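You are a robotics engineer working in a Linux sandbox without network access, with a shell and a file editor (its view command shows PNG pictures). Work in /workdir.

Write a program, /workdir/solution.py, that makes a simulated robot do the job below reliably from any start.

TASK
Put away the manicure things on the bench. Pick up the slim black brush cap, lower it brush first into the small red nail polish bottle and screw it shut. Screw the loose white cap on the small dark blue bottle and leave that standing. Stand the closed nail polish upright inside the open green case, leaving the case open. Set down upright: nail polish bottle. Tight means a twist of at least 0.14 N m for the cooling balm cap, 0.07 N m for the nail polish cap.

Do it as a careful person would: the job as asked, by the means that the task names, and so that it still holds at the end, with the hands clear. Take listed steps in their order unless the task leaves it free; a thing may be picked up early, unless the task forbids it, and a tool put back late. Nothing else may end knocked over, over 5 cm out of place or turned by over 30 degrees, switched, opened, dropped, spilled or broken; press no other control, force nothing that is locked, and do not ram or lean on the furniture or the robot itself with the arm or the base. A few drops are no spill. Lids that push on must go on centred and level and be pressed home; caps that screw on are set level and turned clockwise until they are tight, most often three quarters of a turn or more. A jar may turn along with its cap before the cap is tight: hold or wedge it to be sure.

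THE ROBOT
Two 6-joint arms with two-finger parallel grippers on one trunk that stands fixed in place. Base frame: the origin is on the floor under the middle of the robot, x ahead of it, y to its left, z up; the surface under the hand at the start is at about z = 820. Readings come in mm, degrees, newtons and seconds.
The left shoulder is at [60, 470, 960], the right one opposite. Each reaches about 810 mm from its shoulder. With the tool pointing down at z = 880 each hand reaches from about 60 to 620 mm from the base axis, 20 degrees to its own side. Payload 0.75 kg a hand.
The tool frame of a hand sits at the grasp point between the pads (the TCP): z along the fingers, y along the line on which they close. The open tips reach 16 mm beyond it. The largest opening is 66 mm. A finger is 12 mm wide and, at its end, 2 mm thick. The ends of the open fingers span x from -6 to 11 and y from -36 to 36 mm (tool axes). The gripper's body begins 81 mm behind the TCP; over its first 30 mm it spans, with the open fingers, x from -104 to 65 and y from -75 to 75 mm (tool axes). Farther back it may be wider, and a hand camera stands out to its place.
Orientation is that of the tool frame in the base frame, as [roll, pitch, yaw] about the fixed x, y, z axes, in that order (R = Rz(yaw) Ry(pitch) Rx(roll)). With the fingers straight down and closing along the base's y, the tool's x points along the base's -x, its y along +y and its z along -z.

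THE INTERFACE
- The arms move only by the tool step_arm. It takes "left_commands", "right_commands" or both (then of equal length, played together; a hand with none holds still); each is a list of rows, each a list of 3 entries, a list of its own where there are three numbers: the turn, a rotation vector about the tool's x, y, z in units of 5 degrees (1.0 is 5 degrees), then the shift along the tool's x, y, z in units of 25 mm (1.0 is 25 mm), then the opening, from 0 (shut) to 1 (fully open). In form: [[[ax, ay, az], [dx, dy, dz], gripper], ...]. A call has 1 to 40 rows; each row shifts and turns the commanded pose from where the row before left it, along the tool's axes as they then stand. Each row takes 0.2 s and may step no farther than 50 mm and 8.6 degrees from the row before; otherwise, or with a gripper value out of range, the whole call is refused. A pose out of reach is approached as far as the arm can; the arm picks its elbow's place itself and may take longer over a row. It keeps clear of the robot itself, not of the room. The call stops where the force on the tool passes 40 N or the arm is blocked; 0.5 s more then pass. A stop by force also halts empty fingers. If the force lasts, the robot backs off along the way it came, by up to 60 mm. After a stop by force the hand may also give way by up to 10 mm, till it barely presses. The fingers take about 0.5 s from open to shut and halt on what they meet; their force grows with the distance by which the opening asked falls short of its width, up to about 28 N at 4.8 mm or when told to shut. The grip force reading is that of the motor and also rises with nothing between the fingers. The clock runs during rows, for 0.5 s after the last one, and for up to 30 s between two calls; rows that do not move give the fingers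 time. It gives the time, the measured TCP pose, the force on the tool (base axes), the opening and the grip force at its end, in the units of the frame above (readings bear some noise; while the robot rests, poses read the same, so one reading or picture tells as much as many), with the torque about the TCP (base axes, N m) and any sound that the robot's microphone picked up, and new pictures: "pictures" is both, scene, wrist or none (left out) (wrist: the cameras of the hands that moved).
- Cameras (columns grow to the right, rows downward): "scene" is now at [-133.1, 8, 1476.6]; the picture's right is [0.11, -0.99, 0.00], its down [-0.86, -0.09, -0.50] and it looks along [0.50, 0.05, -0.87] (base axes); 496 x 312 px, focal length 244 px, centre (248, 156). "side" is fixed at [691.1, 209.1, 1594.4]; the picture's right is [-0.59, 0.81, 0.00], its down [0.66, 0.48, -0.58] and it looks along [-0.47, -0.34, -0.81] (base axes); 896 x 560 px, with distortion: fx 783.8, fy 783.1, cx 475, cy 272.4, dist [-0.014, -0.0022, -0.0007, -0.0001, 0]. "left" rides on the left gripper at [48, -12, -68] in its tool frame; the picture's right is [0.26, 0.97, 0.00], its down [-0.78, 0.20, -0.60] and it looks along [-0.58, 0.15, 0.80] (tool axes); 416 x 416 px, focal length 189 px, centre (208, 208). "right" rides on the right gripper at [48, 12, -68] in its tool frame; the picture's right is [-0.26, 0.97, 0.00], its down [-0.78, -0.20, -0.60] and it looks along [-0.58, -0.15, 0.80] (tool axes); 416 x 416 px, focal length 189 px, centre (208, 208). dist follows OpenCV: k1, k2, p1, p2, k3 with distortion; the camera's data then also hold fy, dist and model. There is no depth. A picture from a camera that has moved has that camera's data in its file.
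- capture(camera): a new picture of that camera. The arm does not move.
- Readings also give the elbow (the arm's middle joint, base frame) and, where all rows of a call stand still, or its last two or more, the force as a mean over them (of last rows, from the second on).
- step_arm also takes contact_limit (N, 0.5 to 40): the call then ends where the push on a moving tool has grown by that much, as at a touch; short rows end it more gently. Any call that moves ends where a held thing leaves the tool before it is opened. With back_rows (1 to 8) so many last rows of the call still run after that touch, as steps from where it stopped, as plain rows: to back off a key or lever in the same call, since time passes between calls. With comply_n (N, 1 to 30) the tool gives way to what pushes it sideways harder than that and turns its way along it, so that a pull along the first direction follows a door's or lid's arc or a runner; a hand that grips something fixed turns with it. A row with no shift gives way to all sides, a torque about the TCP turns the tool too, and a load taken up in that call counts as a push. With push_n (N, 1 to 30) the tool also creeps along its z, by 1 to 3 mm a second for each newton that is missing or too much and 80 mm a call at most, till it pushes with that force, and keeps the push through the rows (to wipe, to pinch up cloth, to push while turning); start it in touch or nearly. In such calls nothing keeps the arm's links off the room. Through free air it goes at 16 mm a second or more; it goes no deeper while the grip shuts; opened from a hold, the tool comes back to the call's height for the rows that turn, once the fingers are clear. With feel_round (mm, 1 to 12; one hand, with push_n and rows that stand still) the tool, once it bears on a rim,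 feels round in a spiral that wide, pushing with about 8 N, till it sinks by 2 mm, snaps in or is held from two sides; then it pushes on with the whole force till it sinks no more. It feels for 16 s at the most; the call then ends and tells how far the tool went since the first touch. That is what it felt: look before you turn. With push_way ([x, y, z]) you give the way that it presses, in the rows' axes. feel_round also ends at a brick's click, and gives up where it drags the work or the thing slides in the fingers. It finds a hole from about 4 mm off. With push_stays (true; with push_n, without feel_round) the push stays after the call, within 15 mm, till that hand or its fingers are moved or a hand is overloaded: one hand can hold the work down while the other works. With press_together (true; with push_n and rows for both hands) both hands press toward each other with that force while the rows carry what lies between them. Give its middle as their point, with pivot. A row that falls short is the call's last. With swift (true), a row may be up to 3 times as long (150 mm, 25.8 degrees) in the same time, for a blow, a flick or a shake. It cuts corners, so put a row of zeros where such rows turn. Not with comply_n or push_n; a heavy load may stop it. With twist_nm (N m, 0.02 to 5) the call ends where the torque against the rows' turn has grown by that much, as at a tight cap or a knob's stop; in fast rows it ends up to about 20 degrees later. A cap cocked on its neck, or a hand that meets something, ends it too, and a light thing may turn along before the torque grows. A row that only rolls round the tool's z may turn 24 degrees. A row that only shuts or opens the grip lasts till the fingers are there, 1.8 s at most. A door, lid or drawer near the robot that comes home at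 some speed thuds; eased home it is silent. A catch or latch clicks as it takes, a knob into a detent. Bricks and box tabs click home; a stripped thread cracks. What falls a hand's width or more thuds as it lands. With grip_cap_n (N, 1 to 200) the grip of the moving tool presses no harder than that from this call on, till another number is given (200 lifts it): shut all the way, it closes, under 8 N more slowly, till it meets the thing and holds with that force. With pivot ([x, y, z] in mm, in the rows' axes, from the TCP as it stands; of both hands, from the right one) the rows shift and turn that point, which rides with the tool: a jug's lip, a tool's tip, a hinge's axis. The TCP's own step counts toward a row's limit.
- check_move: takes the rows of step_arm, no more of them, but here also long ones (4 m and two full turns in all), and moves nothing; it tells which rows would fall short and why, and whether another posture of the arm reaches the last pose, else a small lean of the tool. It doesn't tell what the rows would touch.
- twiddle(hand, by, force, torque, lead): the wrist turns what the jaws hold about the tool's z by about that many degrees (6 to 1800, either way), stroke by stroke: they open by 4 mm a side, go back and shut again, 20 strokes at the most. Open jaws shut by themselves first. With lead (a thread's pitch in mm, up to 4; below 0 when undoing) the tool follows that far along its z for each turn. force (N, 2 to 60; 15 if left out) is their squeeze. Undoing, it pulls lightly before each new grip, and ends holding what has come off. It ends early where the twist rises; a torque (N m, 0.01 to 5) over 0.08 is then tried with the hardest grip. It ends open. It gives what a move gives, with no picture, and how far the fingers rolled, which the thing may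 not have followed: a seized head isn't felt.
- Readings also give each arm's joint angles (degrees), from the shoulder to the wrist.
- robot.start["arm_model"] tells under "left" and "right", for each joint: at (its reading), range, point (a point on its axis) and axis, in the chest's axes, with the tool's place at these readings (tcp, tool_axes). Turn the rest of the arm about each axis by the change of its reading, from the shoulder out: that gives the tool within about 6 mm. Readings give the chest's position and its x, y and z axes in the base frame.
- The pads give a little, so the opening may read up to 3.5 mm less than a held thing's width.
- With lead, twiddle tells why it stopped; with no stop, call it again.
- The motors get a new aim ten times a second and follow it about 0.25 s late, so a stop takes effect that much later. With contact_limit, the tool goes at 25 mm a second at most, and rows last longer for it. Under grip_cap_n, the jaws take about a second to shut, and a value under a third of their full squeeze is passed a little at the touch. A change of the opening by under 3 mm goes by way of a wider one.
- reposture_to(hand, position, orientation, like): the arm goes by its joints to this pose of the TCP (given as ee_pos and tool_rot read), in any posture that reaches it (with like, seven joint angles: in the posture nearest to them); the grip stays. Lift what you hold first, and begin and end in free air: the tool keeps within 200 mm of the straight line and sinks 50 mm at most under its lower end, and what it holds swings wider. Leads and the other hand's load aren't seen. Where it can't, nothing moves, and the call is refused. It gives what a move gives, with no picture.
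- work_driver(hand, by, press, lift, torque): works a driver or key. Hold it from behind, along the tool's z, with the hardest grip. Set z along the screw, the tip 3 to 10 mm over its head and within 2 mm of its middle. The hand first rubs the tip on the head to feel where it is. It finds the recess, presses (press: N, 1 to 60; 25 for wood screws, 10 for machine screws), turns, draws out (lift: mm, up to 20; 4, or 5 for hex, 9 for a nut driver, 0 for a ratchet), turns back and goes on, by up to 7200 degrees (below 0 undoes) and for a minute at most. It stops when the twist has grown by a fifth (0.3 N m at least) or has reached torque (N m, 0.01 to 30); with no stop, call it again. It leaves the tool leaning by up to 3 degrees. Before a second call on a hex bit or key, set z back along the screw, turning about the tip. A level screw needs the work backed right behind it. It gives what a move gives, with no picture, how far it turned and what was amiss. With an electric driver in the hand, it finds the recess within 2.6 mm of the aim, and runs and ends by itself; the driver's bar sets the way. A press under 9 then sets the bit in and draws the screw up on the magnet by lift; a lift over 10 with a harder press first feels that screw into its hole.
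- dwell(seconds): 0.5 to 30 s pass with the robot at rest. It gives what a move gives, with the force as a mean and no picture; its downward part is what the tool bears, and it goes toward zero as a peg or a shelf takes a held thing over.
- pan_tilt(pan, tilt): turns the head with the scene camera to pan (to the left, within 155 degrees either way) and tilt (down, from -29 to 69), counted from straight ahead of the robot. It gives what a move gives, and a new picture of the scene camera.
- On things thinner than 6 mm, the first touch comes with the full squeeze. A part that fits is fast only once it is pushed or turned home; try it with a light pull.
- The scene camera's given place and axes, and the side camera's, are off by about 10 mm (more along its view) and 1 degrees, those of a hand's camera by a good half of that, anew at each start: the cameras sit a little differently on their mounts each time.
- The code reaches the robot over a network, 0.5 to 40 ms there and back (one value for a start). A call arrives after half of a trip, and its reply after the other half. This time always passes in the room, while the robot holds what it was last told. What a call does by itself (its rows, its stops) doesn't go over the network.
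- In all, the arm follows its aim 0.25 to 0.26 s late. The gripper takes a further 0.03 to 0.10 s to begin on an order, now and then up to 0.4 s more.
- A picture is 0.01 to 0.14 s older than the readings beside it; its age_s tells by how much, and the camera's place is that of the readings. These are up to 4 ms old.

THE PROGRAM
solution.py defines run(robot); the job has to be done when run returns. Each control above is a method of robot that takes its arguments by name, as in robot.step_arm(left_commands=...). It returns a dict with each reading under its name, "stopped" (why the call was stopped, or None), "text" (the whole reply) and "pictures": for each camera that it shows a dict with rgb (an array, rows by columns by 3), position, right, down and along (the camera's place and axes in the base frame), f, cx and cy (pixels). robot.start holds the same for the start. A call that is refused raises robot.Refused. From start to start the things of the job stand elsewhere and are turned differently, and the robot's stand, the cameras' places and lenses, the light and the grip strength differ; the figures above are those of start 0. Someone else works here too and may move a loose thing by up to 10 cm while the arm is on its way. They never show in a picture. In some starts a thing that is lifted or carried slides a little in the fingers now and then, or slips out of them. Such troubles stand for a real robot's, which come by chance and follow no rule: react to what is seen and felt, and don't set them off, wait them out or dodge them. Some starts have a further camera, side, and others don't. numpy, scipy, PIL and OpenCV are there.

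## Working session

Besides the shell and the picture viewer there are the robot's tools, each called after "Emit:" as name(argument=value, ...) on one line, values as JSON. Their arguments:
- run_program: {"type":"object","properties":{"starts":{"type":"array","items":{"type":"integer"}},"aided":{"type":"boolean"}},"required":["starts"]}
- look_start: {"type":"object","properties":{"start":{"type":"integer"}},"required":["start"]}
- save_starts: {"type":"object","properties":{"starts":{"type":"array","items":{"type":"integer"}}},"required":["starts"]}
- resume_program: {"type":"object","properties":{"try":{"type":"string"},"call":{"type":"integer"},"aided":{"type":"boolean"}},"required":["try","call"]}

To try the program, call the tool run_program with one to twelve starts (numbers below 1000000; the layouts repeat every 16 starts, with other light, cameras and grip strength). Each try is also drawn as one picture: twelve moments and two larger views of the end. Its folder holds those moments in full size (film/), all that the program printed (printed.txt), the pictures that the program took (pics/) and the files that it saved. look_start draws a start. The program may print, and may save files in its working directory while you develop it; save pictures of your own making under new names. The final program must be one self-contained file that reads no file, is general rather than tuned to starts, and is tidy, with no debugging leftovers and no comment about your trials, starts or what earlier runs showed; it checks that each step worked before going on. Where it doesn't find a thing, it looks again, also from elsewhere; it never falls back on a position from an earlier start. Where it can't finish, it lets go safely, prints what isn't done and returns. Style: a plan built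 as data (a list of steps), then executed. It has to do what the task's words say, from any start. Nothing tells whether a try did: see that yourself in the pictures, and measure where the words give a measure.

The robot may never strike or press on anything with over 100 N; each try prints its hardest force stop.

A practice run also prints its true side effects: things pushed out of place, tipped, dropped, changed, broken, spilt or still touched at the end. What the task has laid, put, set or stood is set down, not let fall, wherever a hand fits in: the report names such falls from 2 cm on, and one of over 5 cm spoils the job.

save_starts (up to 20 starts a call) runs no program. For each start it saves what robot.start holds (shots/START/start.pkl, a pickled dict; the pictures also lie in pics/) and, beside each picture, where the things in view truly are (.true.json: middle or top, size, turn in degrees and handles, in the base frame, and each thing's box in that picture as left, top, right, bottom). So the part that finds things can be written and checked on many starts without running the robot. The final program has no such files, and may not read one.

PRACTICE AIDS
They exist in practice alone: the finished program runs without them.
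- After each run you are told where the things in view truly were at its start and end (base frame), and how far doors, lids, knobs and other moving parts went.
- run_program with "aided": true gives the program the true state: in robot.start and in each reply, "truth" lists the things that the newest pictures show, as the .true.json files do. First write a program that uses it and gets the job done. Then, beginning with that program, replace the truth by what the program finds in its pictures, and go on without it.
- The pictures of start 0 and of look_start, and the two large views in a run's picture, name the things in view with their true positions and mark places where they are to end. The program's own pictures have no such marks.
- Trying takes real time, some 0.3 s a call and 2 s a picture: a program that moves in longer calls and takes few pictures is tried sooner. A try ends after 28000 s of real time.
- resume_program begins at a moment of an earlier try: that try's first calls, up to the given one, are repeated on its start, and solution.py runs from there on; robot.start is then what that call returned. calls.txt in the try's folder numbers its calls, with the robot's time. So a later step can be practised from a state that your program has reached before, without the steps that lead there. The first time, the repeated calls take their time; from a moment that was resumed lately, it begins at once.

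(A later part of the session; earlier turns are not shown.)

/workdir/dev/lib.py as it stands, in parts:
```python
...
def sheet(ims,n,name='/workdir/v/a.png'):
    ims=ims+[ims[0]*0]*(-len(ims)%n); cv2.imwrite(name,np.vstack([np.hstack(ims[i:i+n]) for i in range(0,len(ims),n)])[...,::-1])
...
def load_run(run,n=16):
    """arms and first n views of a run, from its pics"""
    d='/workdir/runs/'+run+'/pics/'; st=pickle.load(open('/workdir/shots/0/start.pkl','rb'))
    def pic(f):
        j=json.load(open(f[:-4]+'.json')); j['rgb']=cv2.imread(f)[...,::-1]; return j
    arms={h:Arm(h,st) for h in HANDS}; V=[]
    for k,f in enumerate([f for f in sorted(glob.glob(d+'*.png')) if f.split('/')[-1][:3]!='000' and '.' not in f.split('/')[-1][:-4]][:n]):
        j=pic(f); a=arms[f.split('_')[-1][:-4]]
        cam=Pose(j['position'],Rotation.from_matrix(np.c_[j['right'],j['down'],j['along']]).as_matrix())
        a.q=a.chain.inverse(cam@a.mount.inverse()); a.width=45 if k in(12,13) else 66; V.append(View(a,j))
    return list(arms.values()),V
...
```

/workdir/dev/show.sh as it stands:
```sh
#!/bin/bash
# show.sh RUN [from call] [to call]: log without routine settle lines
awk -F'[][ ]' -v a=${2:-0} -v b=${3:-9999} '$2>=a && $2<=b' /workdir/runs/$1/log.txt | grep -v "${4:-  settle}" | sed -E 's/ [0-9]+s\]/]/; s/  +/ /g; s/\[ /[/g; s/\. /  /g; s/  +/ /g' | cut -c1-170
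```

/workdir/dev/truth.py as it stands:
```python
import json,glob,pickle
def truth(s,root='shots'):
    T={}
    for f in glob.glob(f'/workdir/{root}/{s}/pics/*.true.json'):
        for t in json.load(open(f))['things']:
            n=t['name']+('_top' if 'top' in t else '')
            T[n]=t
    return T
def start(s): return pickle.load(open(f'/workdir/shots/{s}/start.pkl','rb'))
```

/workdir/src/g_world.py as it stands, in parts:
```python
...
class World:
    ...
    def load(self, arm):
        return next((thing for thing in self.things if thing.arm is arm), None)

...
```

Emit:
run_program(starts=[8,9,10,11,12,13,14,15], aided=true)

```text
start 8: the program ran to its end; ended at 405 s after 265 calls; force stops 0; side effects: none; picture: runs/022_start8/film.png
truly, at the start (base frame, mm): nail polish bottle middle [448.0, -132.0, 837.0], turned -64.0 degrees; cooling balm bottle middle [385.0, -86.0, 854.0], turned -59.0 degrees; travel soap case top [372.0, 301.0, 823.0], turned -117.0 degrees; nail polish cap middle [400.0, -200.0, 850.0], turned -90.0 degrees; cooling balm cap middle [340.0, 0.0, 829.0], turned -90.0 degrees; travel soap case lid middle [418.0, 277.0, 887.0], turned to 120.0 degrees (shut 0.0, open 140.0); hand soap pump middle [554.0, 250.0, 975.0], slid to -0.0 (shut 0.0, open 12.0); lipstick cap middle [540.0, -270.0, 871.0], turned -90.0 degrees; travel soap case middle [372.0, 301.0, 838.0], turned -117.0 degrees; lipstick middle [540.0, -270.0, 853.0], turned -90.0 degrees; makeup sponge middle [555.0, -200.0, 834.0]; hand soap bottle middle [565.0, 250.0, 886.0], turned -90.0 degrees; mouthwash cap middle [555.0, 370.0, 982.0], turned -90.0 degrees; wax pot middle [590.0, -72.0, 864.0], turned -110.0 degrees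; face cream lid middle [680.0, -220.0, 866.0], turned -90.0 degrees; mouthwash bottle middle [555.0, 370.0, 904.0], turned -90.0 degrees
truly, at the end (base frame, mm): nail polish bottle middle [372.0, 301.0, 841.0], turned -149.0 degrees; cooling balm bottle middle [389.0, -85.0, 854.0], turned 63.0 degrees; travel soap case top [372.0, 301.0, 823.0], turned -117.0 degrees; nail polish cap middle [372.0, 301.0, 862.0], turned -28.0 degrees; travel soap case lid middle [419.0, 277.0, 887.0], turned to 120.1 degrees (shut 0.0, open 140.0); travel soap case middle [372.0, 301.0, 838.0], turned -117.0 degrees; mouthwash cap middle [555.0, 370.0, 982.0], turned -90.0 degrees; mouthwash bottle middle [555.0, 370.0, 904.0], turned -90.0 degrees; hand soap pump middle [554.0, 250.0, 975.0], slid to -0.0 (shut 0.0, open 12.0); towel tongs middle [522.0, -455.0, 828.0], turned -90.0 degrees; lipstick cap middle [540.0, -270.0, 871.0], turned -90.0 degrees; lipstick middle [540.0, -270.0, 853.0], turned -90.0 degrees; hand soap bottle middle [565.0, 250.0, 886.0], turned -90.0 degrees; sprung arm of the tongs middle [548.0, -470.0, 828.0], turned to 12.0 degrees (shut 0.0, open 12.0); cooling balm cap middle [389.0, -85.0, 882.0], turned 43.0 degrees; toothbrush middle [525.0, 534.0, 827.0], turned -86.0 degrees
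truly, parts that move: travel soap case lid turns from 0 (shut) to 140 (open) degrees: 120 at the start, 120 to 120.1 on the way, 120.1 at the end; hand soap pump slides from 0 (shut) to 12 (open) mm: -0 at the start, -0 to -0 on the way, -0 at the end; sprung arm of the tongs turns from 0 (shut) to 12 (open) degrees: 12 at the start, 12 to 12 on the way, 12 at the end; toothbrush key slides from 0 (shut) to 3 (open) mm: -0 at the start, -0 to -0 on the way, -0 at the end; wax warmer dial turns from 0 (shut) to 180 (open) degrees: 0 at the start, 0 to 0 on the way, 0 at the end; middle bench drawer slides from 0 (shut) to 400 (open) mm: 0 at the start, 0 to 0 on the way, 0 at the end; right bench drawer slides from 0 (shut) to 400 (open) mm: 0 at the start, 0 to 0 on the way, 0 at the end
Could not make room for the nail polish: the nail polish is not where it was.
Could not make room for the nail polish: the nail polish is not where it was.
The job is done.

start 9: the program ran to its end; ended at 338 s after 245 calls; force stops 0; side effects: none; picture: runs/022_start9/film.png
truly, at the start (base frame, mm): nail polish bottle middle [354.0, -38.0, 837.0], turned -63.0 degrees; cooling balm bottle middle [521.0, 130.0, 854.0], turned 171.0 degrees; travel soap case top [368.0, 236.0, 823.0], turned 113.0 degrees; travel soap case lid middle [320.0, 215.0, 887.0], turned to 120.0 degrees (shut 0.0, open 140.0); nail polish cap middle [400.0, -150.0, 850.0], turned -90.0 degrees; travel soap case middle [368.0, 236.0, 838.0], turned 113.0 degrees; hand soap pump middle [554.0, 300.0, 975.0], slid to -0.0 (shut 0.0, open 12.0); cooling balm cap middle [340.0, 50.0, 829.0], turned -90.0 degrees; hand soap bottle middle [565.0, 300.0, 886.0], turned -90.0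 degrees; lipstick cap middle [540.0, -220.0, 871.0], turned -90.0 degrees; mouthwash cap middle [555.0, 420.0, 982.0], turned -90.0 degrees; makeup sponge middle [555.0, -150.0, 834.0]; lipstick middle [540.0, -220.0, 853.0], turned -90.0 degrees; mouthwash bottle middle [555.0, 420.0, 904.0], turned -90.0 degrees; gel nail tip middle [640.0, 205.0, 849.0], turned -90.0 degrees; gel nail tip middle [640.0, 186.0, 849.0], turned -90.0 degrees
truly, at the end (base frame, mm): nail polish bottle middle [374.0, 236.0, 841.0], turned -20.0 degrees; cooling balm bottle middle [523.0, 132.0, 854.0], turned -62.0 degrees; travel soap case top [368.0, 236.0, 823.0], turned 113.0 degrees; travel soap case lid middle [320.0, 215.0, 887.0], turned to 120.1 degrees (shut 0.0, open 140.0); nail polish cap middle [374.0, 236.0, 862.0], turned -47.0 degrees; travel soap case middle [368.0, 236.0, 838.0], turned 113.0 degrees; mouthwash cap middle [555.0, 420.0, 982.0], turned -90.0 degrees; hand soap pump middle [554.0, 300.0, 975.0], slid to -0.0 (shut 0.0, open 12.0); mouthwash bottle middle [555.0, 420.0, 904.0], turned -90.0 degrees; towel tongs middle [522.0, -405.0, 828.0], turned -90.0 degrees; hand soap bottle middle [565.0, 300.0, 886.0], turned -90.0 degrees; sprung arm of the tongs middle [549.0, -420.0, 828.0], turned to 12.0 degrees (shut 0.0, open 12.0); lipstick cap middle [540.0, -220.0, 871.0], turned -90.0 degrees; lipstick middle [540.0, -220.0, 853.0], turned -90.0 degrees; cooling balm cap middle [523.0, 132.0, 882.0], turned -22.0 degrees; toothbrush middle [525.0, 584.0, 827.0], turned -86.0 degrees
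truly, parts that move: travel soap case lid turns from 0 (shut) to 140 (open) degrees: 120 at the start, 120 to 120.1 on the way, 120.1 at the end; hand soap pump slides from 0 (shut) to 12 (open) mm: -0 at the start, -0 to -0 on the way, -0 at the end; sprung arm of the tongs turns from 0 (shut) to 12 (open) degrees: 12 at the start, 12 to 12 on the way, 12 at the end; toothbrush key slides from 0 (shut) to 3 (open) mm: -0 at the start, -0 to -0 on the way, -0 at the end; wax warmer dial turns from 0 (shut) to 180 (open) degrees: 0 at the start, 0 to 0 on the way, 0 at the end; middle bench drawer slides from 0 (shut) to 400 (open) mm: 0 at the start, 0 to 0 on the way, 0 at the end; right bench drawer slides from 0 (shut) to 400 (open) mm: 0 at the start, 0 to 0 on the way, 0 at the end
The job is done.

start 10: the program ran to its end; ended at 370 s after 267 calls; force stops 0; side effects: none; picture: runs/022_start10/film.png
truly, at the start (base frame, mm): nail polish bottle middle [456.0, -208.0, 837.0], turned -121.0 degrees; cooling balm bottle middle [338.0, 62.0, 854.0], turned -95.0 degrees; travel soap case top [321.0, 280.0, 823.0], turned -39.0 degrees; nail polish cap middle [400.0, -200.0, 850.0], turned -90.0 degrees; cooling balm cap middle [340.0, 0.0, 829.0], turned -90.0 degrees; travel soap case lid middle [354.0, 320.0, 887.0], turned to 120.0 degrees (shut 0.0, open 140.0); hand soap pump middle [554.0, 250.0, 975.0], slid to -0.0 (shut 0.0, open 12.0); travel soap case middle [321.0, 280.0, 838.0], turned -39.0 degrees; lipstick cap middle [540.0, -270.0, 871.0], turned -90.0 degrees; makeup sponge middle [555.0, -200.0, 834.0]; lipstick middle [540.0, -270.0, 853.0], turned -90.0 degrees; wax pot middle [590.0, -72.0, 864.0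], turned -110.0 degrees; mouthwash cap middle [555.0, 370.0, 982.0], turned -90.0 degrees; hand soap bottle middle [565.0, 250.0, 886.0], turned -90.0 degrees; mouthwash bottle middle [555.0, 370.0, 904.0], turned -90.0 degrees; face cream lid middle [680.0, -220.0, 866.0], turned -90.0 degrees
truly, at the end (base frame, mm): nail polish bottle middle [322.0, 277.0, 841.0], turned -4.0 degrees; cooling balm bottle middle [339.0, 55.0, 854.0], turned 102.0 degrees; travel soap case top [322.0, 280.0, 823.0], turned -39.0 degrees; travel soap case lid middle [355.0, 320.0, 887.0], turned to 120.1 degrees (shut 0.0, open 140.0); nail polish cap middle [322.0, 277.0, 862.0], turned -32.0 degrees; travel soap case middle [322.0, 280.0, 838.0], turned -39.0 degrees; mouthwash cap middle [555.0, 370.0, 982.0], turned -90.0 degrees; mouthwash bottle middle [555.0, 370.0, 904.0], turned -90.0 degrees; hand soap pump middle [554.0, 250.0, 975.0], slid to -0.0 (shut 0.0, open 12.0); towel tongs middle [522.0, -455.0, 828.0], turned -90.0 degrees; lipstick cap middle [540.0, -270.0, 871.0], turned -90.0 degrees; lipstick middle [540.0, -270.0, 853.0], turned -90.0 degrees; hand soap bottle middle [565.0, 250.0, 886.0], turned -90.0 degrees; sprung arm of the tongs middle [548.0, -470.0, 828.0], turned to 12.0 degrees (shut 0.0, open 12.0); toothbrush middle [525.0, 534.0, 827.0], turned -86.0 degrees; cooling balm cap middle [339.0, 55.0, 882.0], turned 67.0 degrees
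truly, parts that move: travel soap case lid turns from 0 (shut) to 140 (open) degrees: 120 at the start, 120 to 120.1 on the way, 120.1 at the end; hand soap pump slides from 0 (shut) to 12 (open) mm: -0 at the start, -0 to -0 on the way, -0 at the end; sprung arm of the tongs turns from 0 (shut) to 12 (open) degrees: 12 at the start, 12 to 12 on the way, 12 at the end; toothbrush key slides from 0 (shut) to 3 (open) mm: -0 at the start, -0 to -0 on the way, -0 at the end; right bench drawer slides from 0 (shut) to 400 (open) mm: 0 at the start, 0 to 0 on the way, 0 at the end; wax warmer dial turns from 0 (shut) to 180 (open) degrees: 0 at the start, 0 to 0 on the way, 0 at the end; straightener arm turns from -9 (shut) to 0 (open) degrees: -9 at the start, -9 to -9 on the way, -9 at the end; middle bench drawer slides from 0 (shut) to 400 (open) mm: 0 at the start, 0 to 0 on the way, 0 at the end
Could not put the white cap on the blue bottle: the white cap is not where it was.
The job is done.

start 11: the program ran to its end; ended at 350 s after 248 calls; force stops 0; side effects: none; picture: runs/022_start11/film.png
truly, at the start (base frame, mm): nail polish bottle middle [451.0, -138.0, 837.0], turned 150.0 degrees; cooling balm bottle middle [520.0, -59.0, 854.0], turned 14.0 degrees; travel soap case top [399.0, 128.0, 823.0], turned -104.0 degrees; travel soap case lid middle [449.0, 115.0, 887.0], turned to 120.0 degrees (shut 0.0, open 140.0); travel soap case middle [399.0, 128.0, 838.0], turned -104.0 degrees; cooling balm cap middle [390.0, -50.0, 829.0], turned -90.0 degrees; nail polish cap middle [450.0, -250.0, 850.0], turned -90.0 degrees; hand soap pump middle [604.0, 200.0, 975.0], slid to -0.0 (shut 0.0, open 12.0); hand soap bottle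 middle [615.0, 200.0, 886.0], turned -90.0 degrees; mouthwash cap middle [605.0, 320.0, 982.0], turned -90.0 degrees; mouthwash bottle middle [605.0, 320.0, 904.0], turned -90.0 degrees; lipstick cap middle [590.0, -320.0, 871.0], turned -90.0 degrees; lipstick middle [590.0, -320.0, 853.0], turned -90.0 degrees; middle bench drawer middle [510.0, 99.0, 669.0], slid to 0.0 (shut 0.0, open 400.0); makeup sponge middle [605.0, -250.0, 834.0]; nail tip stand middle [690.0, 105.0, 833.0], turned -90.0 degrees
truly, at the end (base frame, mm): nail polish bottle middle [398.0, 129.0, 841.0], turned 131.0 degrees; cooling balm bottle middle [521.0, -59.0, 854.0], turned -81.0 degrees; travel soap case top [399.0, 128.0, 823.0], turned -104.0 degrees; nail polish cap middle [398.0, 129.0, 862.0], turned -124.0 degrees; mouthwash cap middle [605.0, 320.0, 982.0], turned -90.0 degrees; travel soap case middle [399.0, 128.0, 838.0], turned -104.0 degrees; travel soap case lid middle [449.0, 115.0, 887.0], turned to 120.1 degrees (shut 0.0, open 140.0); lipstick cap middle [590.0, -320.0, 871.0], turned -90.0 degrees; mouthwash bottle middle [605.0, 320.0, 904.0], turned -90.0 degrees; lipstick middle [590.0, -320.0, 853.0], turned -90.0 degrees; toothbrush middle [575.0, 484.0, 827.0], turned -86.0 degrees; towel tongs middle [572.0, -505.0, 828.0], turned -90.0 degrees; hand soap pump middle [604.0, 200.0, 975.0], slid to -0.0 (shut 0.0, open 12.0); makeup sponge middle [605.0, -250.0, 834.0]; sprung arm of the tongs middle [598.0, -520.0, 828.0], turned to 12.0 degrees (shut 0.0, open 12.0); hand soap bottle middle [615.0, 200.0, 886.0], turned -90.0 degrees
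truly, parts that move: travel soap case lid turns from 0 (shut) to 140 (open) degrees: 120 at the start, 120 to 120.1 on the way, 120.1 at the end; hand soap pump slides from 0 (shut) to 12 (open) mm: -0 at the start, -0 to -0 on the way, -0 at the end; middle bench drawer slides from 0 (shut) to 400 (open) mm: 0 at the start, 0 to 0 on the way, 0 at the end; sprung arm of the tongs turns from 0 (shut) to 12 (open) degrees: 12 at the start, 12 to 12 on the way, 12 at the end; toothbrush key slides from 0 (shut) to 3 (open) mm: -0 at the start, -0 to -0 on the way, -0 at the end; right bench drawer slides from 0 (shut) to 400 (open) mm: 0 at the start, 0 to 0 on the way, 0 at the end; wax warmer dial turns from 0 (shut) to 180 (open) degrees: 0 at the start, 0 to 0 on the way, 0 at the end
The job is done.

start 12: the program ran to its end; ended at 345 s after 238 calls; force stops 0; side effects: none; picture: runs/022_start12/film.png
truly, at the start (base frame, mm): nail polish bottle middle [482.0, -19.0, 837.0], turned -114.0 degrees; cooling balm bottle middle [432.0, 70.0, 854.0], turned -112.0 degrees; travel soap case top [335.0, 241.0, 823.0], turned 16.0 degrees; travel soap case lid middle [321.0, 291.0, 887.0], turned to 120.0 degrees (shut 0.0, open 140.0); nail polish cap middle [400.0, -200.0, 850.0], turned -90.0 degrees; cooling balm cap middle [340.0, 0.0, 829.0], turned -90.0 degrees; travel soap case middle [335.0, 241.0, 838.0], turned 16.0 degrees; hand soap pump middle [554.0, 250.0, 975.0], slid to -0.0 (shut 0.0, open 12.0); hand soap bottle middle [565.0, 250.0, 886.0], turned -90.0 degrees; makeup sponge middle [555.0, -200.0, 834.0]; lipstick cap middle [540.0, -270.0, 871.0], turned -90.0 degrees; mouthwash cap middle [555.0, 370.0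, 982.0], turned -90.0 degrees; wax pot middle [590.0, -72.0, 864.0], turned -110.0 degrees; lipstick middle [540.0, -270.0, 853.0], turned -90.0 degrees; mouthwash bottle middle [555.0, 370.0, 904.0], turned -90.0 degrees; nail tip stand middle [640.0, 155.0, 833.0], turned -90.0 degrees
truly, at the end (base frame, mm): nail polish bottle middle [338.0, 237.0, 841.0], turned -47.0 degrees; cooling balm bottle middle [432.0, 69.0, 854.0], turned 108.0 degrees; travel soap case top [335.0, 241.0, 823.0], turned 16.0 degrees; travel soap case lid middle [321.0, 291.0, 887.0], turned to 120.1 degrees (shut 0.0, open 140.0); nail polish cap middle [338.0, 237.0, 862.0], turned -1.0 degrees; travel soap case middle [335.0, 241.0, 838.0], turned 16.0 degrees; mouthwash cap middle [555.0, 370.0, 982.0], turned -90.0 degrees; mouthwash bottle middle [555.0, 370.0, 904.0], turned -90.0 degrees; hand soap pump middle [554.0, 250.0, 975.0], slid to -0.0 (shut 0.0, open 12.0); towel tongs middle [522.0, -455.0, 828.0], turned -90.0 degrees; lipstick cap middle [540.0, -270.0, 871.0], turned -90.0 degrees; lipstick middle [540.0, -270.0, 853.0], turned -90.0 degrees; hand soap bottle middle [565.0, 250.0, 886.0], turned -90.0 degrees; sprung arm of the tongs middle [548.0, -470.0, 828.0], turned to 12.0 degrees (shut 0.0, open 12.0); toothbrush middle [525.0, 534.0, 827.0], turned -86.0 degrees; cooling balm cap middle [432.0, 69.0, 882.0], turned 40.0 degrees
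truly, parts that move: travel soap case lid turns from 0 (shut) to 140 (open) degrees: 120 at the start, 120 to 120.1 on the way, 120.1 at the end; hand soap pump slides from 0 (shut) to 12 (open) mm: -0 at the start, -0 to -0 on the way, -0 at the end; sprung arm of the tongs turns from 0 (shut) to 12 (open) degrees: 12 at the start, 12 to 12 on the way, 12 at the end; toothbrush key slides from 0 (shut) to 3 (open) mm: -0 at the start, -0 to -0 on the way, -0 at the end; middle bench drawer slides from 0 (shut) to 400 (open) mm: 0 at the start, 0 to 0 on the way, 0 at the end; right bench drawer slides from 0 (shut) to 400 (open) mm: 0 at the start, 0 to 0 on the way, 0 at the end; wax warmer dial turns from 0 (shut) to 180 (open) degrees: 0 at the start, 0 to 0 on the way, 0 at the end
The job is done.

start 13: the program ran to its end; ended at 395 s after 307 calls; force stops 0; side effects: none; picture: runs/022_start13/film.png
truly, at the start (base frame, mm): nail polish bottle middle [401.0, -118.0, 837.0], turned -95.0 degrees; cooling balm bottle middle [453.0, -19.0, 854.0], turned 23.0 degrees; travel soap case top [462.0, 285.0, 823.0], turned -84.0 degrees; nail polish cap middle [400.0, -200.0, 850.0], turned -90.0 degrees; lipstick cap middle [540.0, -270.0, 871.0], turned -90.0 degrees; cooling balm cap middle [340.0, 0.0, 829.0], turned -90.0 degrees; lipstick middle [540.0, -270.0, 853.0], turned -90.0 degrees; makeup sponge middle [555.0, -200.0, 834.0]; hand soap pump middle [554.0, 250.0, 975.0], slid to -0.0 (shut 0.0, open 12.0); wax pot middle [590.0, -72.0, 864.0], turned -110.0 degrees; travel soap case lid middle [514.0, 290.0, 887.0], turned to 120.0 degrees (shut 0.0, open 140.0); travel soap case middle [462.0, 285.0, 838.0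], turned -84.0 degrees; towel tongs middle [522.0, -455.0, 828.0], turned -90.0 degrees; face cream lid middle [680.0, -220.0, 866.0], turned -90.0 degrees; hand soap bottle middle [565.0, 250.0, 886.0], turned -90.0 degrees; face cream jar middle [680.0, -220.0, 844.0], turned -90.0 degrees
truly, at the end (base frame, mm): nail polish bottle middle [461.0, 285.0, 841.0], turned 8.0 degrees; cooling balm bottle middle [453.0, -19.0, 854.0], turned 137.0 degrees; travel soap case top [462.0, 285.0, 823.0], turned -84.0 degrees; nail polish cap middle [461.0, 285.0, 862.0], turned -2.0 degrees; mouthwash cap middle [555.0, 370.0, 982.0], turned -90.0 degrees; travel soap case middle [462.0, 285.0, 838.0], turned -84.0 degrees; travel soap case lid middle [514.0, 290.0, 887.0], turned to 120.1 degrees (shut 0.0, open 140.0); hand soap pump middle [554.0, 250.0, 975.0], slid to -0.0 (shut 0.0, open 12.0); mouthwash bottle middle [555.0, 370.0, 904.0], turned -90.0 degrees; towel tongs middle [522.0, -455.0, 828.0], turned -90.0 degrees; lipstick cap middle [540.0, -270.0, 871.0], turned -90.0 degrees; hand soap bottle middle [565.0, 250.0, 886.0], turned -90.0 degrees; lipstick middle [540.0, -270.0, 853.0], turned -90.0 degrees; sprung arm of the tongs middle [549.0, -470.0, 828.0], turned to 12.0 degrees (shut 0.0, open 12.0); toothbrush middle [525.0, 534.0, 827.0], turned -86.0 degrees; toothbrush key middle [653.0, 350.0, 920.0], slid to -0.0 (shut 0.0, open 3.0)
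truly, parts that move: hand soap pump slides from 0 (shut) to 12 (open) mm: -0 at the start, -0 to -0 on the way, -0 at the end; travel soap case lid turns from 0 (shut) to 140 (open) degrees: 120 at the start, 120 to 120.1 on the way, 120.1 at the end; sprung arm of the tongs turns from 0 (shut) to 12 (open) degrees: 12 at the start, 12 to 12 on the way, 12 at the end; toothbrush key slides from 0 (shut) to 3 (open) mm: -0 at the start, -0 to -0 on the way, -0 at the end; wax warmer dial turns from 0 (shut) to 180 (open) degrees: 0 at the start, 0 to 0 on the way, 0 at the end; middle bench drawer slides from 0 (shut) to 400 (open) mm: 0 at the start, 0 to 0 on the way, 0 at the end; right bench drawer slides from 0 (shut) to 400 (open) mm: 0 at the start, 0 to 0 on the way, 0 at the end
The job is done.

start 14: the program ran to its end; ended at 327 s after 226 calls; force stops 0; side effects: none; picture: runs/022_start14/film.png
truly, at the start (base frame, mm): nail polish bottle middle [391.0, -90.0, 837.0], turned -164.0 degrees; cooling balm bottle middle [485.0, 161.0, 854.0], turned -166.0 degrees; travel soap case top [435.0, 19.0, 823.0], turned 24.0 degrees; hand soap pump middle [554.0, 250.0, 975.0], slid to -0.0 (shut 0.0, open 12.0); nail polish cap middle [400.0, -200.0, 850.0], turned -90.0 degrees; travel soap case lid middle [414.0, 66.0, 887.0], turned to 120.0 degrees (shut 0.0, open 140.0); mouthwash cap middle [555.0, 370.0, 982.0], turned -90.0 degrees; hand soap bottle middle [565.0, 250.0, 886.0], turned -90.0 degrees; cooling balm cap middle [340.0, 0.0, 829.0], turned -90.0 degrees; travel soap case middle [435.0, 19.0, 838.0], turned 24.0 degrees; mouthwash bottle middle [555.0, 370.0, 904.0], turned -90.0 degrees; lipstick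 cap middle [540.0, -270.0, 871.0], turned -90.0 degrees; toothbrush key middle [653.0, 285.0, 920.0], slid to -0.0 (shut 0.0, open 3.0); makeup sponge middle [555.0, -200.0, 834.0]; lipstick middle [540.0, -270.0, 853.0], turned -90.0 degrees; gel nail tip middle [640.0, 193.0, 849.0], turned -90.0 degrees
truly, at the end (base frame, mm): nail polish bottle middle [437.0, 16.0, 841.0], turned -123.0 degrees; cooling balm bottle middle [480.0, 163.0, 854.0], turned 1.0 degrees; travel soap case top [435.0, 19.0, 823.0], turned 24.0 degrees; mouthwash cap middle [555.0, 370.0, 982.0], turned -90.0 degrees; hand soap pump middle [554.0, 250.0, 975.0], slid to -0.0 (shut 0.0, open 12.0); mouthwash bottle middle [555.0, 370.0, 904.0], turned -90.0 degrees; towel tongs middle [522.0, -455.0, 828.0], turned -90.0 degrees; lipstick cap middle [540.0, -270.0, 871.0], turned -90.0 degrees; cooling balm cap middle [480.0, 163.0, 882.0], turned -132.0 degrees; lipstick middle [540.0, -270.0, 853.0], turned -90.0 degrees; sprung arm of the tongs middle [549.0, -470.0, 828.0], turned to 12.0 degrees (shut 0.0, open 12.0); hand soap bottle middle [565.0, 250.0, 886.0], turned -90.0 degrees; toothbrush middle [525.0, 534.0, 827.0], turned -86.0 degrees; travel soap case lid middle [414.0, 66.0, 887.0], turned to 120.1 degrees (shut 0.0, open 140.0); makeup sponge middle [555.0, -200.0, 834.0]; beaker middle [630.0, 465.0, 865.0], turned -90.0 degrees
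truly, parts that move: hand soap pump slides from 0 (shut) to 12 (open) mm: -0 at the start, -0 to -0 on the way, -0 at the end; travel soap case lid turns from 0 (shut) to 140 (open) degrees: 120 at the start, 120 to 120.1 on the way, 120.1 at the end; toothbrush key slides from 0 (shut) to 3 (open) mm: -0 at the start, -0 to -0 on the way, -0 at the end; sprung arm of the tongs turns from 0 (shut) to 12 (open) degrees: 12 at the start, 12 to 12 on the way, 12 at the end; right bench drawer slides from 0 (shut) to 400 (open) mm: 0 at the start, 0 to 0 on the way, 0 at the end; middle bench drawer slides from 0 (shut) to 400 (open) mm: 0 at the start, 0 to 0 on the way, 0 at the end
The job is done.

start 15: the program ran to its end; ended at 442 s after 330 calls; force stops 0; side effects: blue vial/cap tipped; picture: runs/022_start15/film.png
truly, at the start (base frame, mm): nail polish bottle middle [353.0, -252.0, 837.0], turned 101.0 degrees; cooling balm bottle middle [445.0, -87.0, 854.0], turned 49.0 degrees; travel soap case top [268.0, 111.0, 823.0], turned 10.0 degrees; travel soap case lid middle [259.0, 162.0, 887.0], turned to 120.0 degrees (shut 0.0, open 140.0); travel soap case middle [268.0, 111.0, 838.0], turned 10.0 degrees; cooling balm cap middle [340.0, -50.0, 829.0], turned -90.0 degrees; nail polish cap middle [400.0, -250.0, 850.0], turned -90.0 degrees; lipstick cap middle [540.0, -320.0, 871.0], turned -90.0 degrees; lipstick middle [540.0, -320.0, 853.0], turned -90.0 degrees; hand soap pump middle [554.0, 200.0, 975.0], slid to -0.0 (shut 0.0, open 12.0); makeup sponge middle [555.0, -250.0, 834.0]; hand soap bottle middle [565.0, 200.0, 886.0], turned -90.0 degrees; wax pot middle [590.0, -122.0, 864.0], turned -110.0 degrees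; face cream lid middle [680.0, -270.0, 866.0], turned -90.0 degrees; towel tongs middle [522.0, -505.0, 828.0], turned -90.0 degrees; gel nail tip middle [640.0, 67.0, 849.0], turned -90.0 degrees
truly, at the end (base frame, mm): nail polish bottle middle [316.0, 24.0, 837.0], turned 60.0 degrees; cooling balm bottle middle [389.0, -111.0, 854.0], turned -2.0 degrees; travel soap case top [268.0, 111.0, 823.0], turned 10.0 degrees; travel soap case lid middle [259.0, 162.0, 887.0], turned to 120.0 degrees (shut 0.0, open 140.0); mouthwash cap middle [555.0, 320.0, 982.0], turned -90.0 degrees; lipstick cap middle [540.0, -320.0, 871.0], turned -90.0 degrees; mouthwash bottle middle [555.0, 320.0, 904.0], turned -90.0 degrees; lipstick middle [540.0, -320.0, 853.0], turned -90.0 degrees; towel tongs middle [522.0, -505.0, 828.0], turned -90.0 degrees; toothbrush middle [525.0, 484.0, 827.0], turned -86.0 degrees; hand soap pump middle [554.0, 200.0, 975.0], slid to -0.0 (shut 0.0, open 12.0); travel soap case middle [268.0, 111.0, 838.0], turned 10.0 degrees; makeup sponge middle [555.0, -250.0, 834.0]; sprung arm of the tongs middle [549.0, -520.0, 828.0], turned to 12.0 degrees (shut 0.0, open 12.0); hand soap bottle middle [565.0, 200.0, 886.0], turned -90.0 degrees; beaker middle [630.0, 415.0, 865.0], turned -90.0 degrees
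truly, parts that move: travel soap case lid turns from 0 (shut) to 140 (open) degrees: 120 at the start, 120 to 120 on the way, 120 at the end; hand soap pump slides from 0 (shut) to 12 (open) mm: -0 at the start, -0 to -0 on the way, -0 at the end; sprung arm of the tongs turns from 0 (shut) to 12 (open) degrees: 12 at the start, 12 to 12 on the way, 12 at the end; toothbrush key slides from 0 (shut) to 3 (open) mm: -0 at the start, -0 to -0 on the way, -0 at the end; right bench drawer slides from 0 (shut) to 400 (open) mm: 0 at the start, 0 to 0 on the way, 0 at the end; middle bench drawer slides from 0 (shut) to 400 (open) mm: 0 at the start, 0 to 0 on the way, 0 at the end; wax warmer dial turns from 0 (shut) to 180 (open) degrees: 0 at the start, 0 to 0 on the way, 0 at the end; straightener arm turns from -9 (shut) to 0 (open) degrees: -9 at the start, -9 to -9 on the way, -9 at the end
Could not lower the brush cap into the nail polish: the nail polish is not where it was.
Could not tighten the white cap: the blue bottle can't be made out in the fingers.
Could not tighten the white cap: the blue bottle can't be made out in the fingers.
Could not find the things: the blue bottle is nowhere to be seen.
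Could not find the things: the blue bottle is nowhere to be seen.
Could not tighten the white cap: the blue bottle is not where it was.
Not done: tighten the white cap; leave the blue bottle standing in its place; stand the nail polish in the case.
```

```bash
cd /workdir; dev/show.sh 022_start15 24 | grep -v "travel\|plan\|z 8" | cut -c1-160 | sed -n '7,200p' | grep -n "" | sed -n '1,12p;28,75p' | cut -d: -f2-
```

```text
[27] fit 1.00 brush cap [396.8 -253.4 0 ] tilt0.0 | err[-1.6 -0.1 -0.1] tilt0 yaw-90.0 
[33] grip r [397.3 -251.7 52 ] q6 0 F[-10 -8 0.] w13.8
[37] search True 1 nail polish [386.9 -187.4 0 ] tilt0.0 | err[-0.5 -0.1 0.8] tilt0 yaw98.0
[37] fit 0.00 nail polish [386.9 -187.4 0 ] tilt0.0 | err[-0.5 -0.1 0.8] tilt0 yaw98.0 FAIL
[37] TROUBLE lower the brush cap into the nail polish : the nail polish is not where it was
[37] == (from 24) lower the brush cap into the nail polish
[39] fit 0.96 nail polish [386.6 -187.6 0 ] tilt0.0 | err[-0.8 -0.3 0.8] tilt0 yaw98.0 
[42] fit 0.62 brush cap [387.1 -185.4 55.6] tilt6.9 inhand[-3.4 -0.6 4.8] a6.4 w13.8 | err[-2.8 0.1 -4.8] tilt1 yaw75.0 
[42] fit 0.99 nail polish [386.4 -187.7 0 ] tilt0.0 | err[-1 -0.4 0.8] tilt0 yaw98.0 
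[47] fit 0.66 brush cap [385 -187.7 43 ] tilt7.0 inhand[-0.1 -0.2 0.2] a1.4 w13.8 | err[-1.7 -0.3 -0.3] tilt7 yaw75.0 
[47] fit 0.99 nail polish [386.4 -187.6 0 ] tilt0.0 | err[-1 -0.3 0.8] tilt0 yaw98.0 
[58] fit 0.70 brush cap [385.8 -188.8 39.1] tilt1.2 inhand[-0.1 -0.1 0.2] a1.1 w13.8 | err[-1.3 0.1 -0 ] tilt1 yaw75.0 
[106] lower True r [314.7 20.1 59.8] q6 85 F[4 8 9.] w13.8
[107] grip r [314.6 19.7 58.4] q6 85 F[1 3 5.] w33.1
[109] fit 0.97 nail polish [315.3 21.2 0 ] tilt0.0 | err[0.9 0.5 0.8] tilt0 yaw60.0 
[109] == (from 101) set the nail polish down
[111] fit 0.86 blue bottle [443.3 -90.4 0 ] tilt0.0 | err[-0.1 -0.1 -0.1] tilt0 yaw49.0 
[118] grip r [443.5 -90.4 28.5] q6 -3 F[-2 -1 4.] w30.7
[122] fit 0.82 blue bottle [406.2 -90.5 30.1] tilt1.6 inhand[-0.7 0.2 0.5] a1.4 w30.7 | err[0.7 1.1 -0 ] tilt0 yaw49.0 
[127] lower True r [404.4 -90.9 28.4] q6 0 F[5 7 11.] w30.7
[128] grip r [404.2 -91.4 27.5] q6 0 F[3 4 7.] w49.0
[130] fit 0.69 blue bottle [404.7 -90.9 0 ] tilt0.0 | err[0.3 0.4 -0.1] tilt0 yaw49.0 
[130] == (from 109) make room for the blue bottle
[132] fit 0.85 white cap [338.3 -52.9 0 ] tilt0.0 | err[-0.1 0.4 -0.3] tilt0 yaw-90.0 
[136] grip r [338.6 -53.5 17.1] q6 39 F[1 0 7.] w21.9
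[140] fit 0.90 blue bottle [404.8 -91.6 0 ] tilt0.0 | err[0.4 -0.3 -0.1] tilt0 yaw49.0 
[143] fit 0.97 white cap [404.1 -91 100.4] tilt4.3 inhand[-0.9 -0 -0.9] a2.9 w21.9 | err[-0.8 -1.1 0 ] tilt2 yaw106.0 
[143] fit 0.92 blue bottle [404.7 -91.4 0 ] tilt0.0 | err[0.3 -0.1 -0.1] tilt0 yaw49.0 
[152] fit 0.82 white cap [405.3 -91.5 71.8] tilt0.2 inhand[-0.8 0 -0.9] a3.1 w21.9 | err[-1.1 -0.2 -0.5] tilt3 yaw105.0 
[152] fit 0.82 blue bottle [405.3 -91.4 0 ] tilt0.0 | err[0.9 -0.1 -0.1] tilt0 yaw49.0 
[161] lower True r [406.2 -90.7 72.7] q6 -165 F[12 13 26.] w22.0
[163] fit 0.91 white cap [403.6 -91.3 55.8] tilt12.3 inhand[-0.3 -0.2 -0.8] a12.4 w22.0 | err[-1.1 -0.4 -1.7] tilt17 yaw107.0 
[163] == (from 130) put the white cap on the blue bottle
[166] twist 331 r [402.9 -95.1 72.3] q6 165 F[-8 -9 9.] w22.0 T 0.04
[171] == (from 163) screw the white cap on
[171] meeting [365.6 -34.3 972.4] 0.2s
[177] fit 0.24 blue bottle [362.6 13.3 96.1] tilt41.9 inhand[-7.8 2.5 0.4] a4.2 w22.0 | err[-26.6 105.1 87.4] tilt0 yaw-2.0 FAIL
[177] TROUBLE tighten the white cap : the blue bottle can't be made out in the fingers
[177] == (from 171) tighten the white cap
[177] meeting [365.6 -34.3 972.4] 0.2s
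[182] fit 0.24 blue bottle [362.3 13.1 97.5] tilt42.0 inhand[-7.8 2.5 0.4] a4.2 w22.0 | err[-27 104.8 88.7] tilt0 yaw-2.0 FAIL
[182] TROUBLE tighten the white cap : the blue bottle can't be made out in the fingers
[182] == (from 177) tighten the white cap
[185] fit 0.56 blue bottle [444.6 -91.2 39.5] tilt8.2 inhand[2.1 -0.2 -7.5] a6.6 w22.0 | err[54.4 19.2 39 ] tilt0 yaw-2.0 
[188] lower True r [446.3 -88.9 65 ] q6 -0 F[8 9 5.] w22.0
[189] grip r [445.5 -89 64 ] q6 -1 F[9 9 5.] w40.9
[191] search False 1 blue bottle [444.8 -90.7 0 ] tilt0.0 | err[57.4 23.6 -0.1] tilt0 yaw-2.0
[191] fit 0.00 blue bottle [444.8 -90.7 0 ] tilt0.0 | err[57.4 23.6 -0.1] tilt0 yaw-2.0 FAIL
[207] search True 10 nail polish [315.8 21.8 0 ] tilt0.0 | err[1.4 1.1 0.8] tilt0 yaw60.0
[207] search False 10 blue bottle [444.8 -90.7 0 ] tilt0.0 | err[57.4 23.6 -0.1] tilt0 yaw-2.0
[207] search True 10 green case [268.6 109.1 0 ] tilt0.0 | err[2.2 1.4 0 ] tilt0 yaw10.0
[224] search False 10 blue bottle [444.8 -90.7 0 ] tilt0.0 | err[57.4 23.6 -0.1] tilt0 yaw-2.0
[241] search False 10 blue bottle [444.8 -90.7 0 ] tilt0.0 | err[57.4 23.6 -0.1] tilt0 yaw-2.0
[241] TROUBLE find the things : the blue bottle is nowhere to be seen
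[241] == (from 182) find the things
[258] search False 10 blue bottle [444.8 -90.7 0 ] tilt0.0 | err[57.4 23.6 -0.1] tilt0 yaw-2.0
[275] search False 10 blue bottle [444.8 -90.7 0 ] tilt0.0 | err[57.4 23.6 -0.1] tilt0 yaw-2.0
[275] TROUBLE find the things : the blue bottle is nowhere to be seen
[275] == (from 241) find the things
[292] search True 10 nail polish [315.9 21.8 0 ] tilt0.0 | err[1.5 1.1 0.8] tilt0 yaw60.0
```

```bash
cd /workdir; for r in 022_start8 022_start10; do dev/show.sh $r 24 | grep -B3 -A4 "TROUBLE" | grep -v "travel\|==" | cut -c1-160; echo; done
```

```text
[27] search True 1 nail polish [429 -76.8 0 ] tilt0.0 | err[0.3 -2.3 0.8] tilt0 yaw-68.0
[27] fit 0.00 nail polish [429 -76.8 0 ] tilt0.0 | err[0.3 -2.3 0.8] tilt0 yaw-68.0 FAIL
[27] TROUBLE make room for the nail polish : the nail polish is not where it was
[27] plan nail polish 0.10 right lean0 q6 -155 h16 0.6s
[29] search True 1 nail polish [426 -67.8 0 ] tilt0.0 | err[-0.7 -0.3 0.8] tilt0 yaw-68.0
[29] fit 0.21 nail polish [426 -67.8 0 ] tilt0.0 | err[-0.7 -0.3 0.8] tilt0 yaw-68.0 FAIL
[29] TROUBLE make room for the nail polish : the nail polish is not where it was
[45] search True 10 nail polish [426.7 -67.7 0 ] tilt0.0 | err[-0 -0.2 0.8] tilt0 yaw-68.0
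[45] search True 10 blue bottle [383.3 -89.5 0 ] tilt0.0 | err[-0.4 0.1 -0.1] tilt0 yaw-59.0

[132] search False 1 white cap [337.5 1.7 0 ] tilt0.0 | err[0 -0 -0.3] tilt0 yaw-90.0
[132] fit 0.44 white cap [337.5 1.7 0 ] tilt0.0 | err[0 -0 -0.3] tilt0 yaw-90.0 FAIL
[132] TROUBLE put the white cap on the blue bottle : the white cap is not where it was
[148] search True 10 white cap [337.6 1.8 0 ] tilt0.0 | err[0.1 0 -0.3] tilt0 yaw-90.0
```

View /workdir/runs/022_start15/sheet0.png

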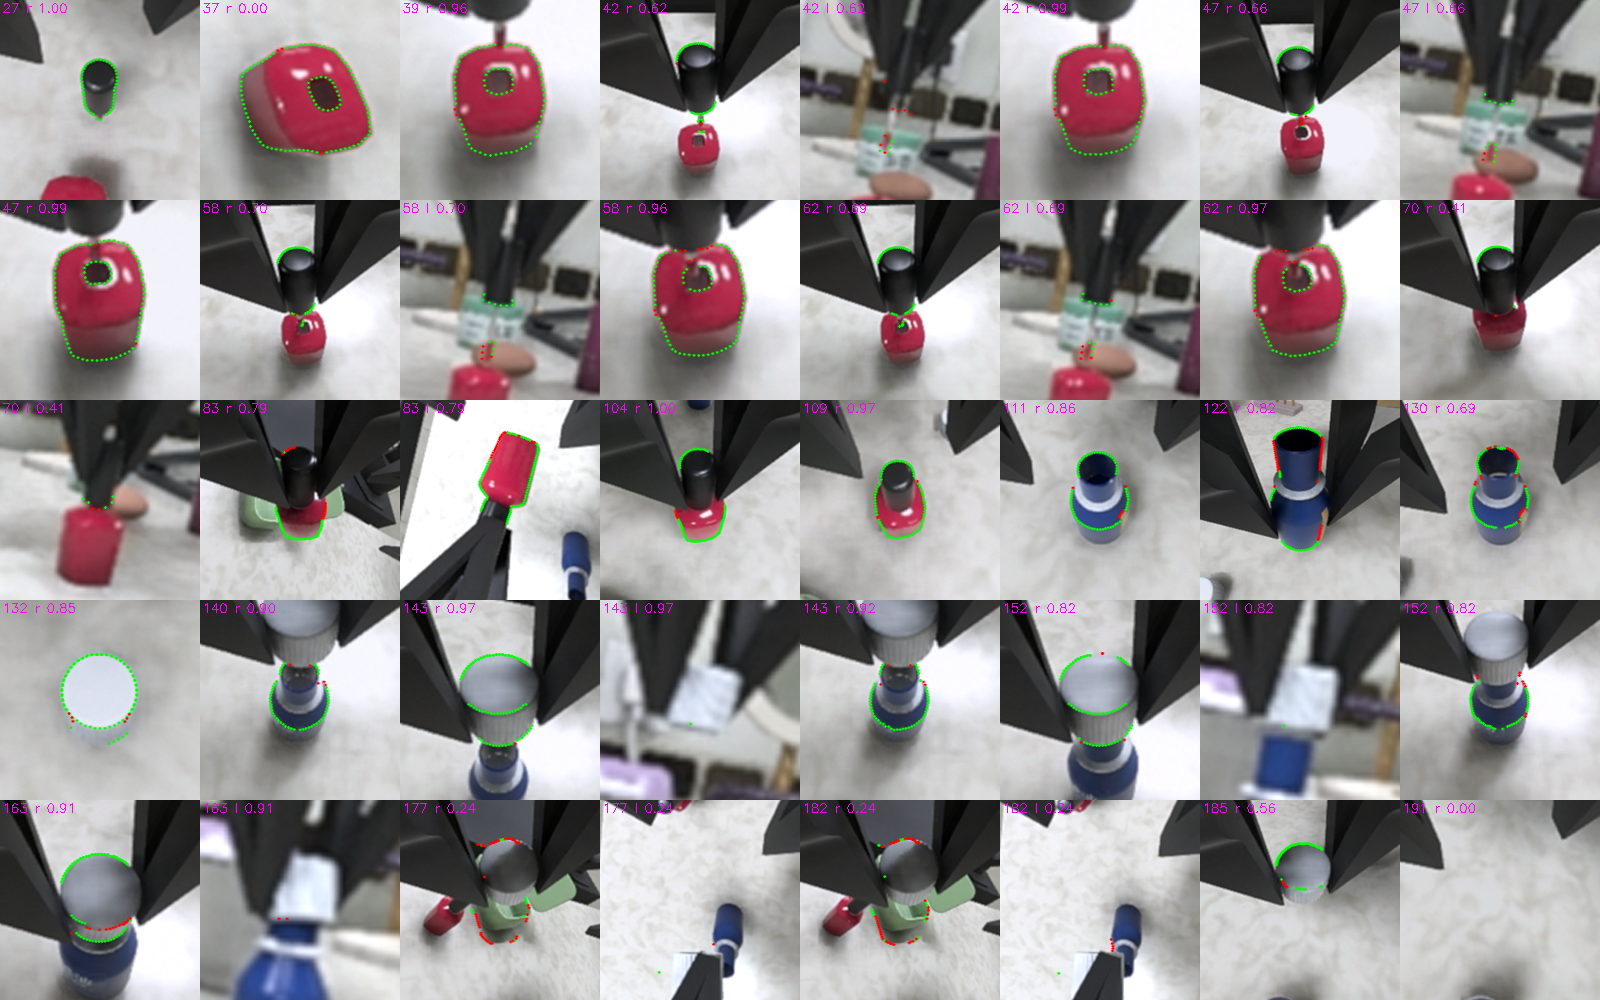

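```bash
cd /workdir; dev/show.sh 022_start15 140 171 xxx | cut -c1-160; ls runs/022_start15/pics | grep "^1[5-7].*png" | tr '\n' ' '; cd dev; python3 - <<'E'
from lib import *
d='/workdir/runs/022_start15/pics/'
fs=[f for f in sorted(glob.glob(d+'1[5-7]*.png')) if 150<int(f.split('/')[-1][:3])<173]
ims=[]
for f in fs:
    j=json.load(open(f[:-4]+'.json')); im=cv2.imread(f)[...,::-1]; R=np.c_[j['right'],j['down'],j['along']]
    l=(np.array([405,-89,875])-j['position'])@R; c=l[:2]/l[2]*189+208; h=70*189/l[2]; k=150/h
    o=cv2.warpAffine(np.ascontiguousarray(im),np.array([[k,0,150-k*c[0]],[0,k,150-k*c[1]]]),(300,300),flags=cv2.INTER_CUBIC)[::-1,::-1].copy()
    cv2.putText(o,f.split('/')[-1],(2,12),0,.45,(255,0,255),1); ims.append(o)
sheet(ims[0::2]+ims[1::2],3)
E
```

```text
[140] fit 0.90 blue bottle [404.8 -91.6 0 ] tilt0.0 | err[0.4 -0.3 -0.1] tilt0 yaw49.0 
[141] travel l [236.7 -46.8 60.9] q6 97 F[-0 -4 5.] w66.0 off [1.3 1.2 -9.1] 0.1s
[143] fit 0.97 white cap [404.1 -91 100.4] tilt4.3 inhand[-0.9 -0 -0.9] a2.9 w21.9 | err[-0.8 -1.1 0 ] tilt2 yaw106.0 
[143] fit 0.92 blue bottle [404.7 -91.4 0 ] tilt0.0 | err[0.3 -0.1 -0.1] tilt0 yaw49.0 
[150] settle r [406.2 -91 88.9] q6 -165 F[-10 -11 -2.] w21.9 off [0.4 -0.1 -0 ]
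[152] fit 0.82 white cap [405.3 -91.5 71.8] tilt0.2 inhand[-0.8 0 -0.9] a3.1 w21.9 | err[-1.1 -0.2 -0.5] tilt3 yaw105.0 
[152] fit 0.82 blue bottle [405.3 -91.4 0 ] tilt0.0 | err[0.9 -0.1 -0.1] tilt0 yaw49.0 
[156] settle r [406.6 -90.2 84 ] q6 -165 F[12 14 17.] w21.9 off [0.6 1.1 3.1]
[160] settle r [406.5 -90.6 83.2] q6 -165 F[12 12 25.] w22.2 off [0.8 1 2.7]
[161] lower True r [406.2 -90.7 72.7] q6 -165 F[12 13 26.] w22.0
[163] fit 0.91 white cap [403.6 -91.3 55.8] tilt12.3 inhand[-0.3 -0.2 -0.8] a12.4 w22.0 | err[-1.1 -0.4 -1.7] tilt17 yaw107.0 
[163] == (from 130) put the white cap on the blue bottle
[164] travel l [236.1 -46.9 62.6] q6 97 F[1 0 -7.] w66.0 off [0.3 1 -7.4] 0.0s
[166] twist 331 r [402.9 -95.1 72.3] q6 165 F[-8 -9 9.] w22.0 T 0.04
[169] settle r [402.3 -96.5 87.7] q6 166 F[-1 -1 -8.] w22.0 off [-0.6 -1.5 -4.6]
[171] == (from 163) screw the white cap on
[171] meeting [365.6 -34.3 972.4] 0.2s
152_right.png 154_right.png 164_right.png 166_right.png 167_left.png 176_right.png 177_left.png 
```

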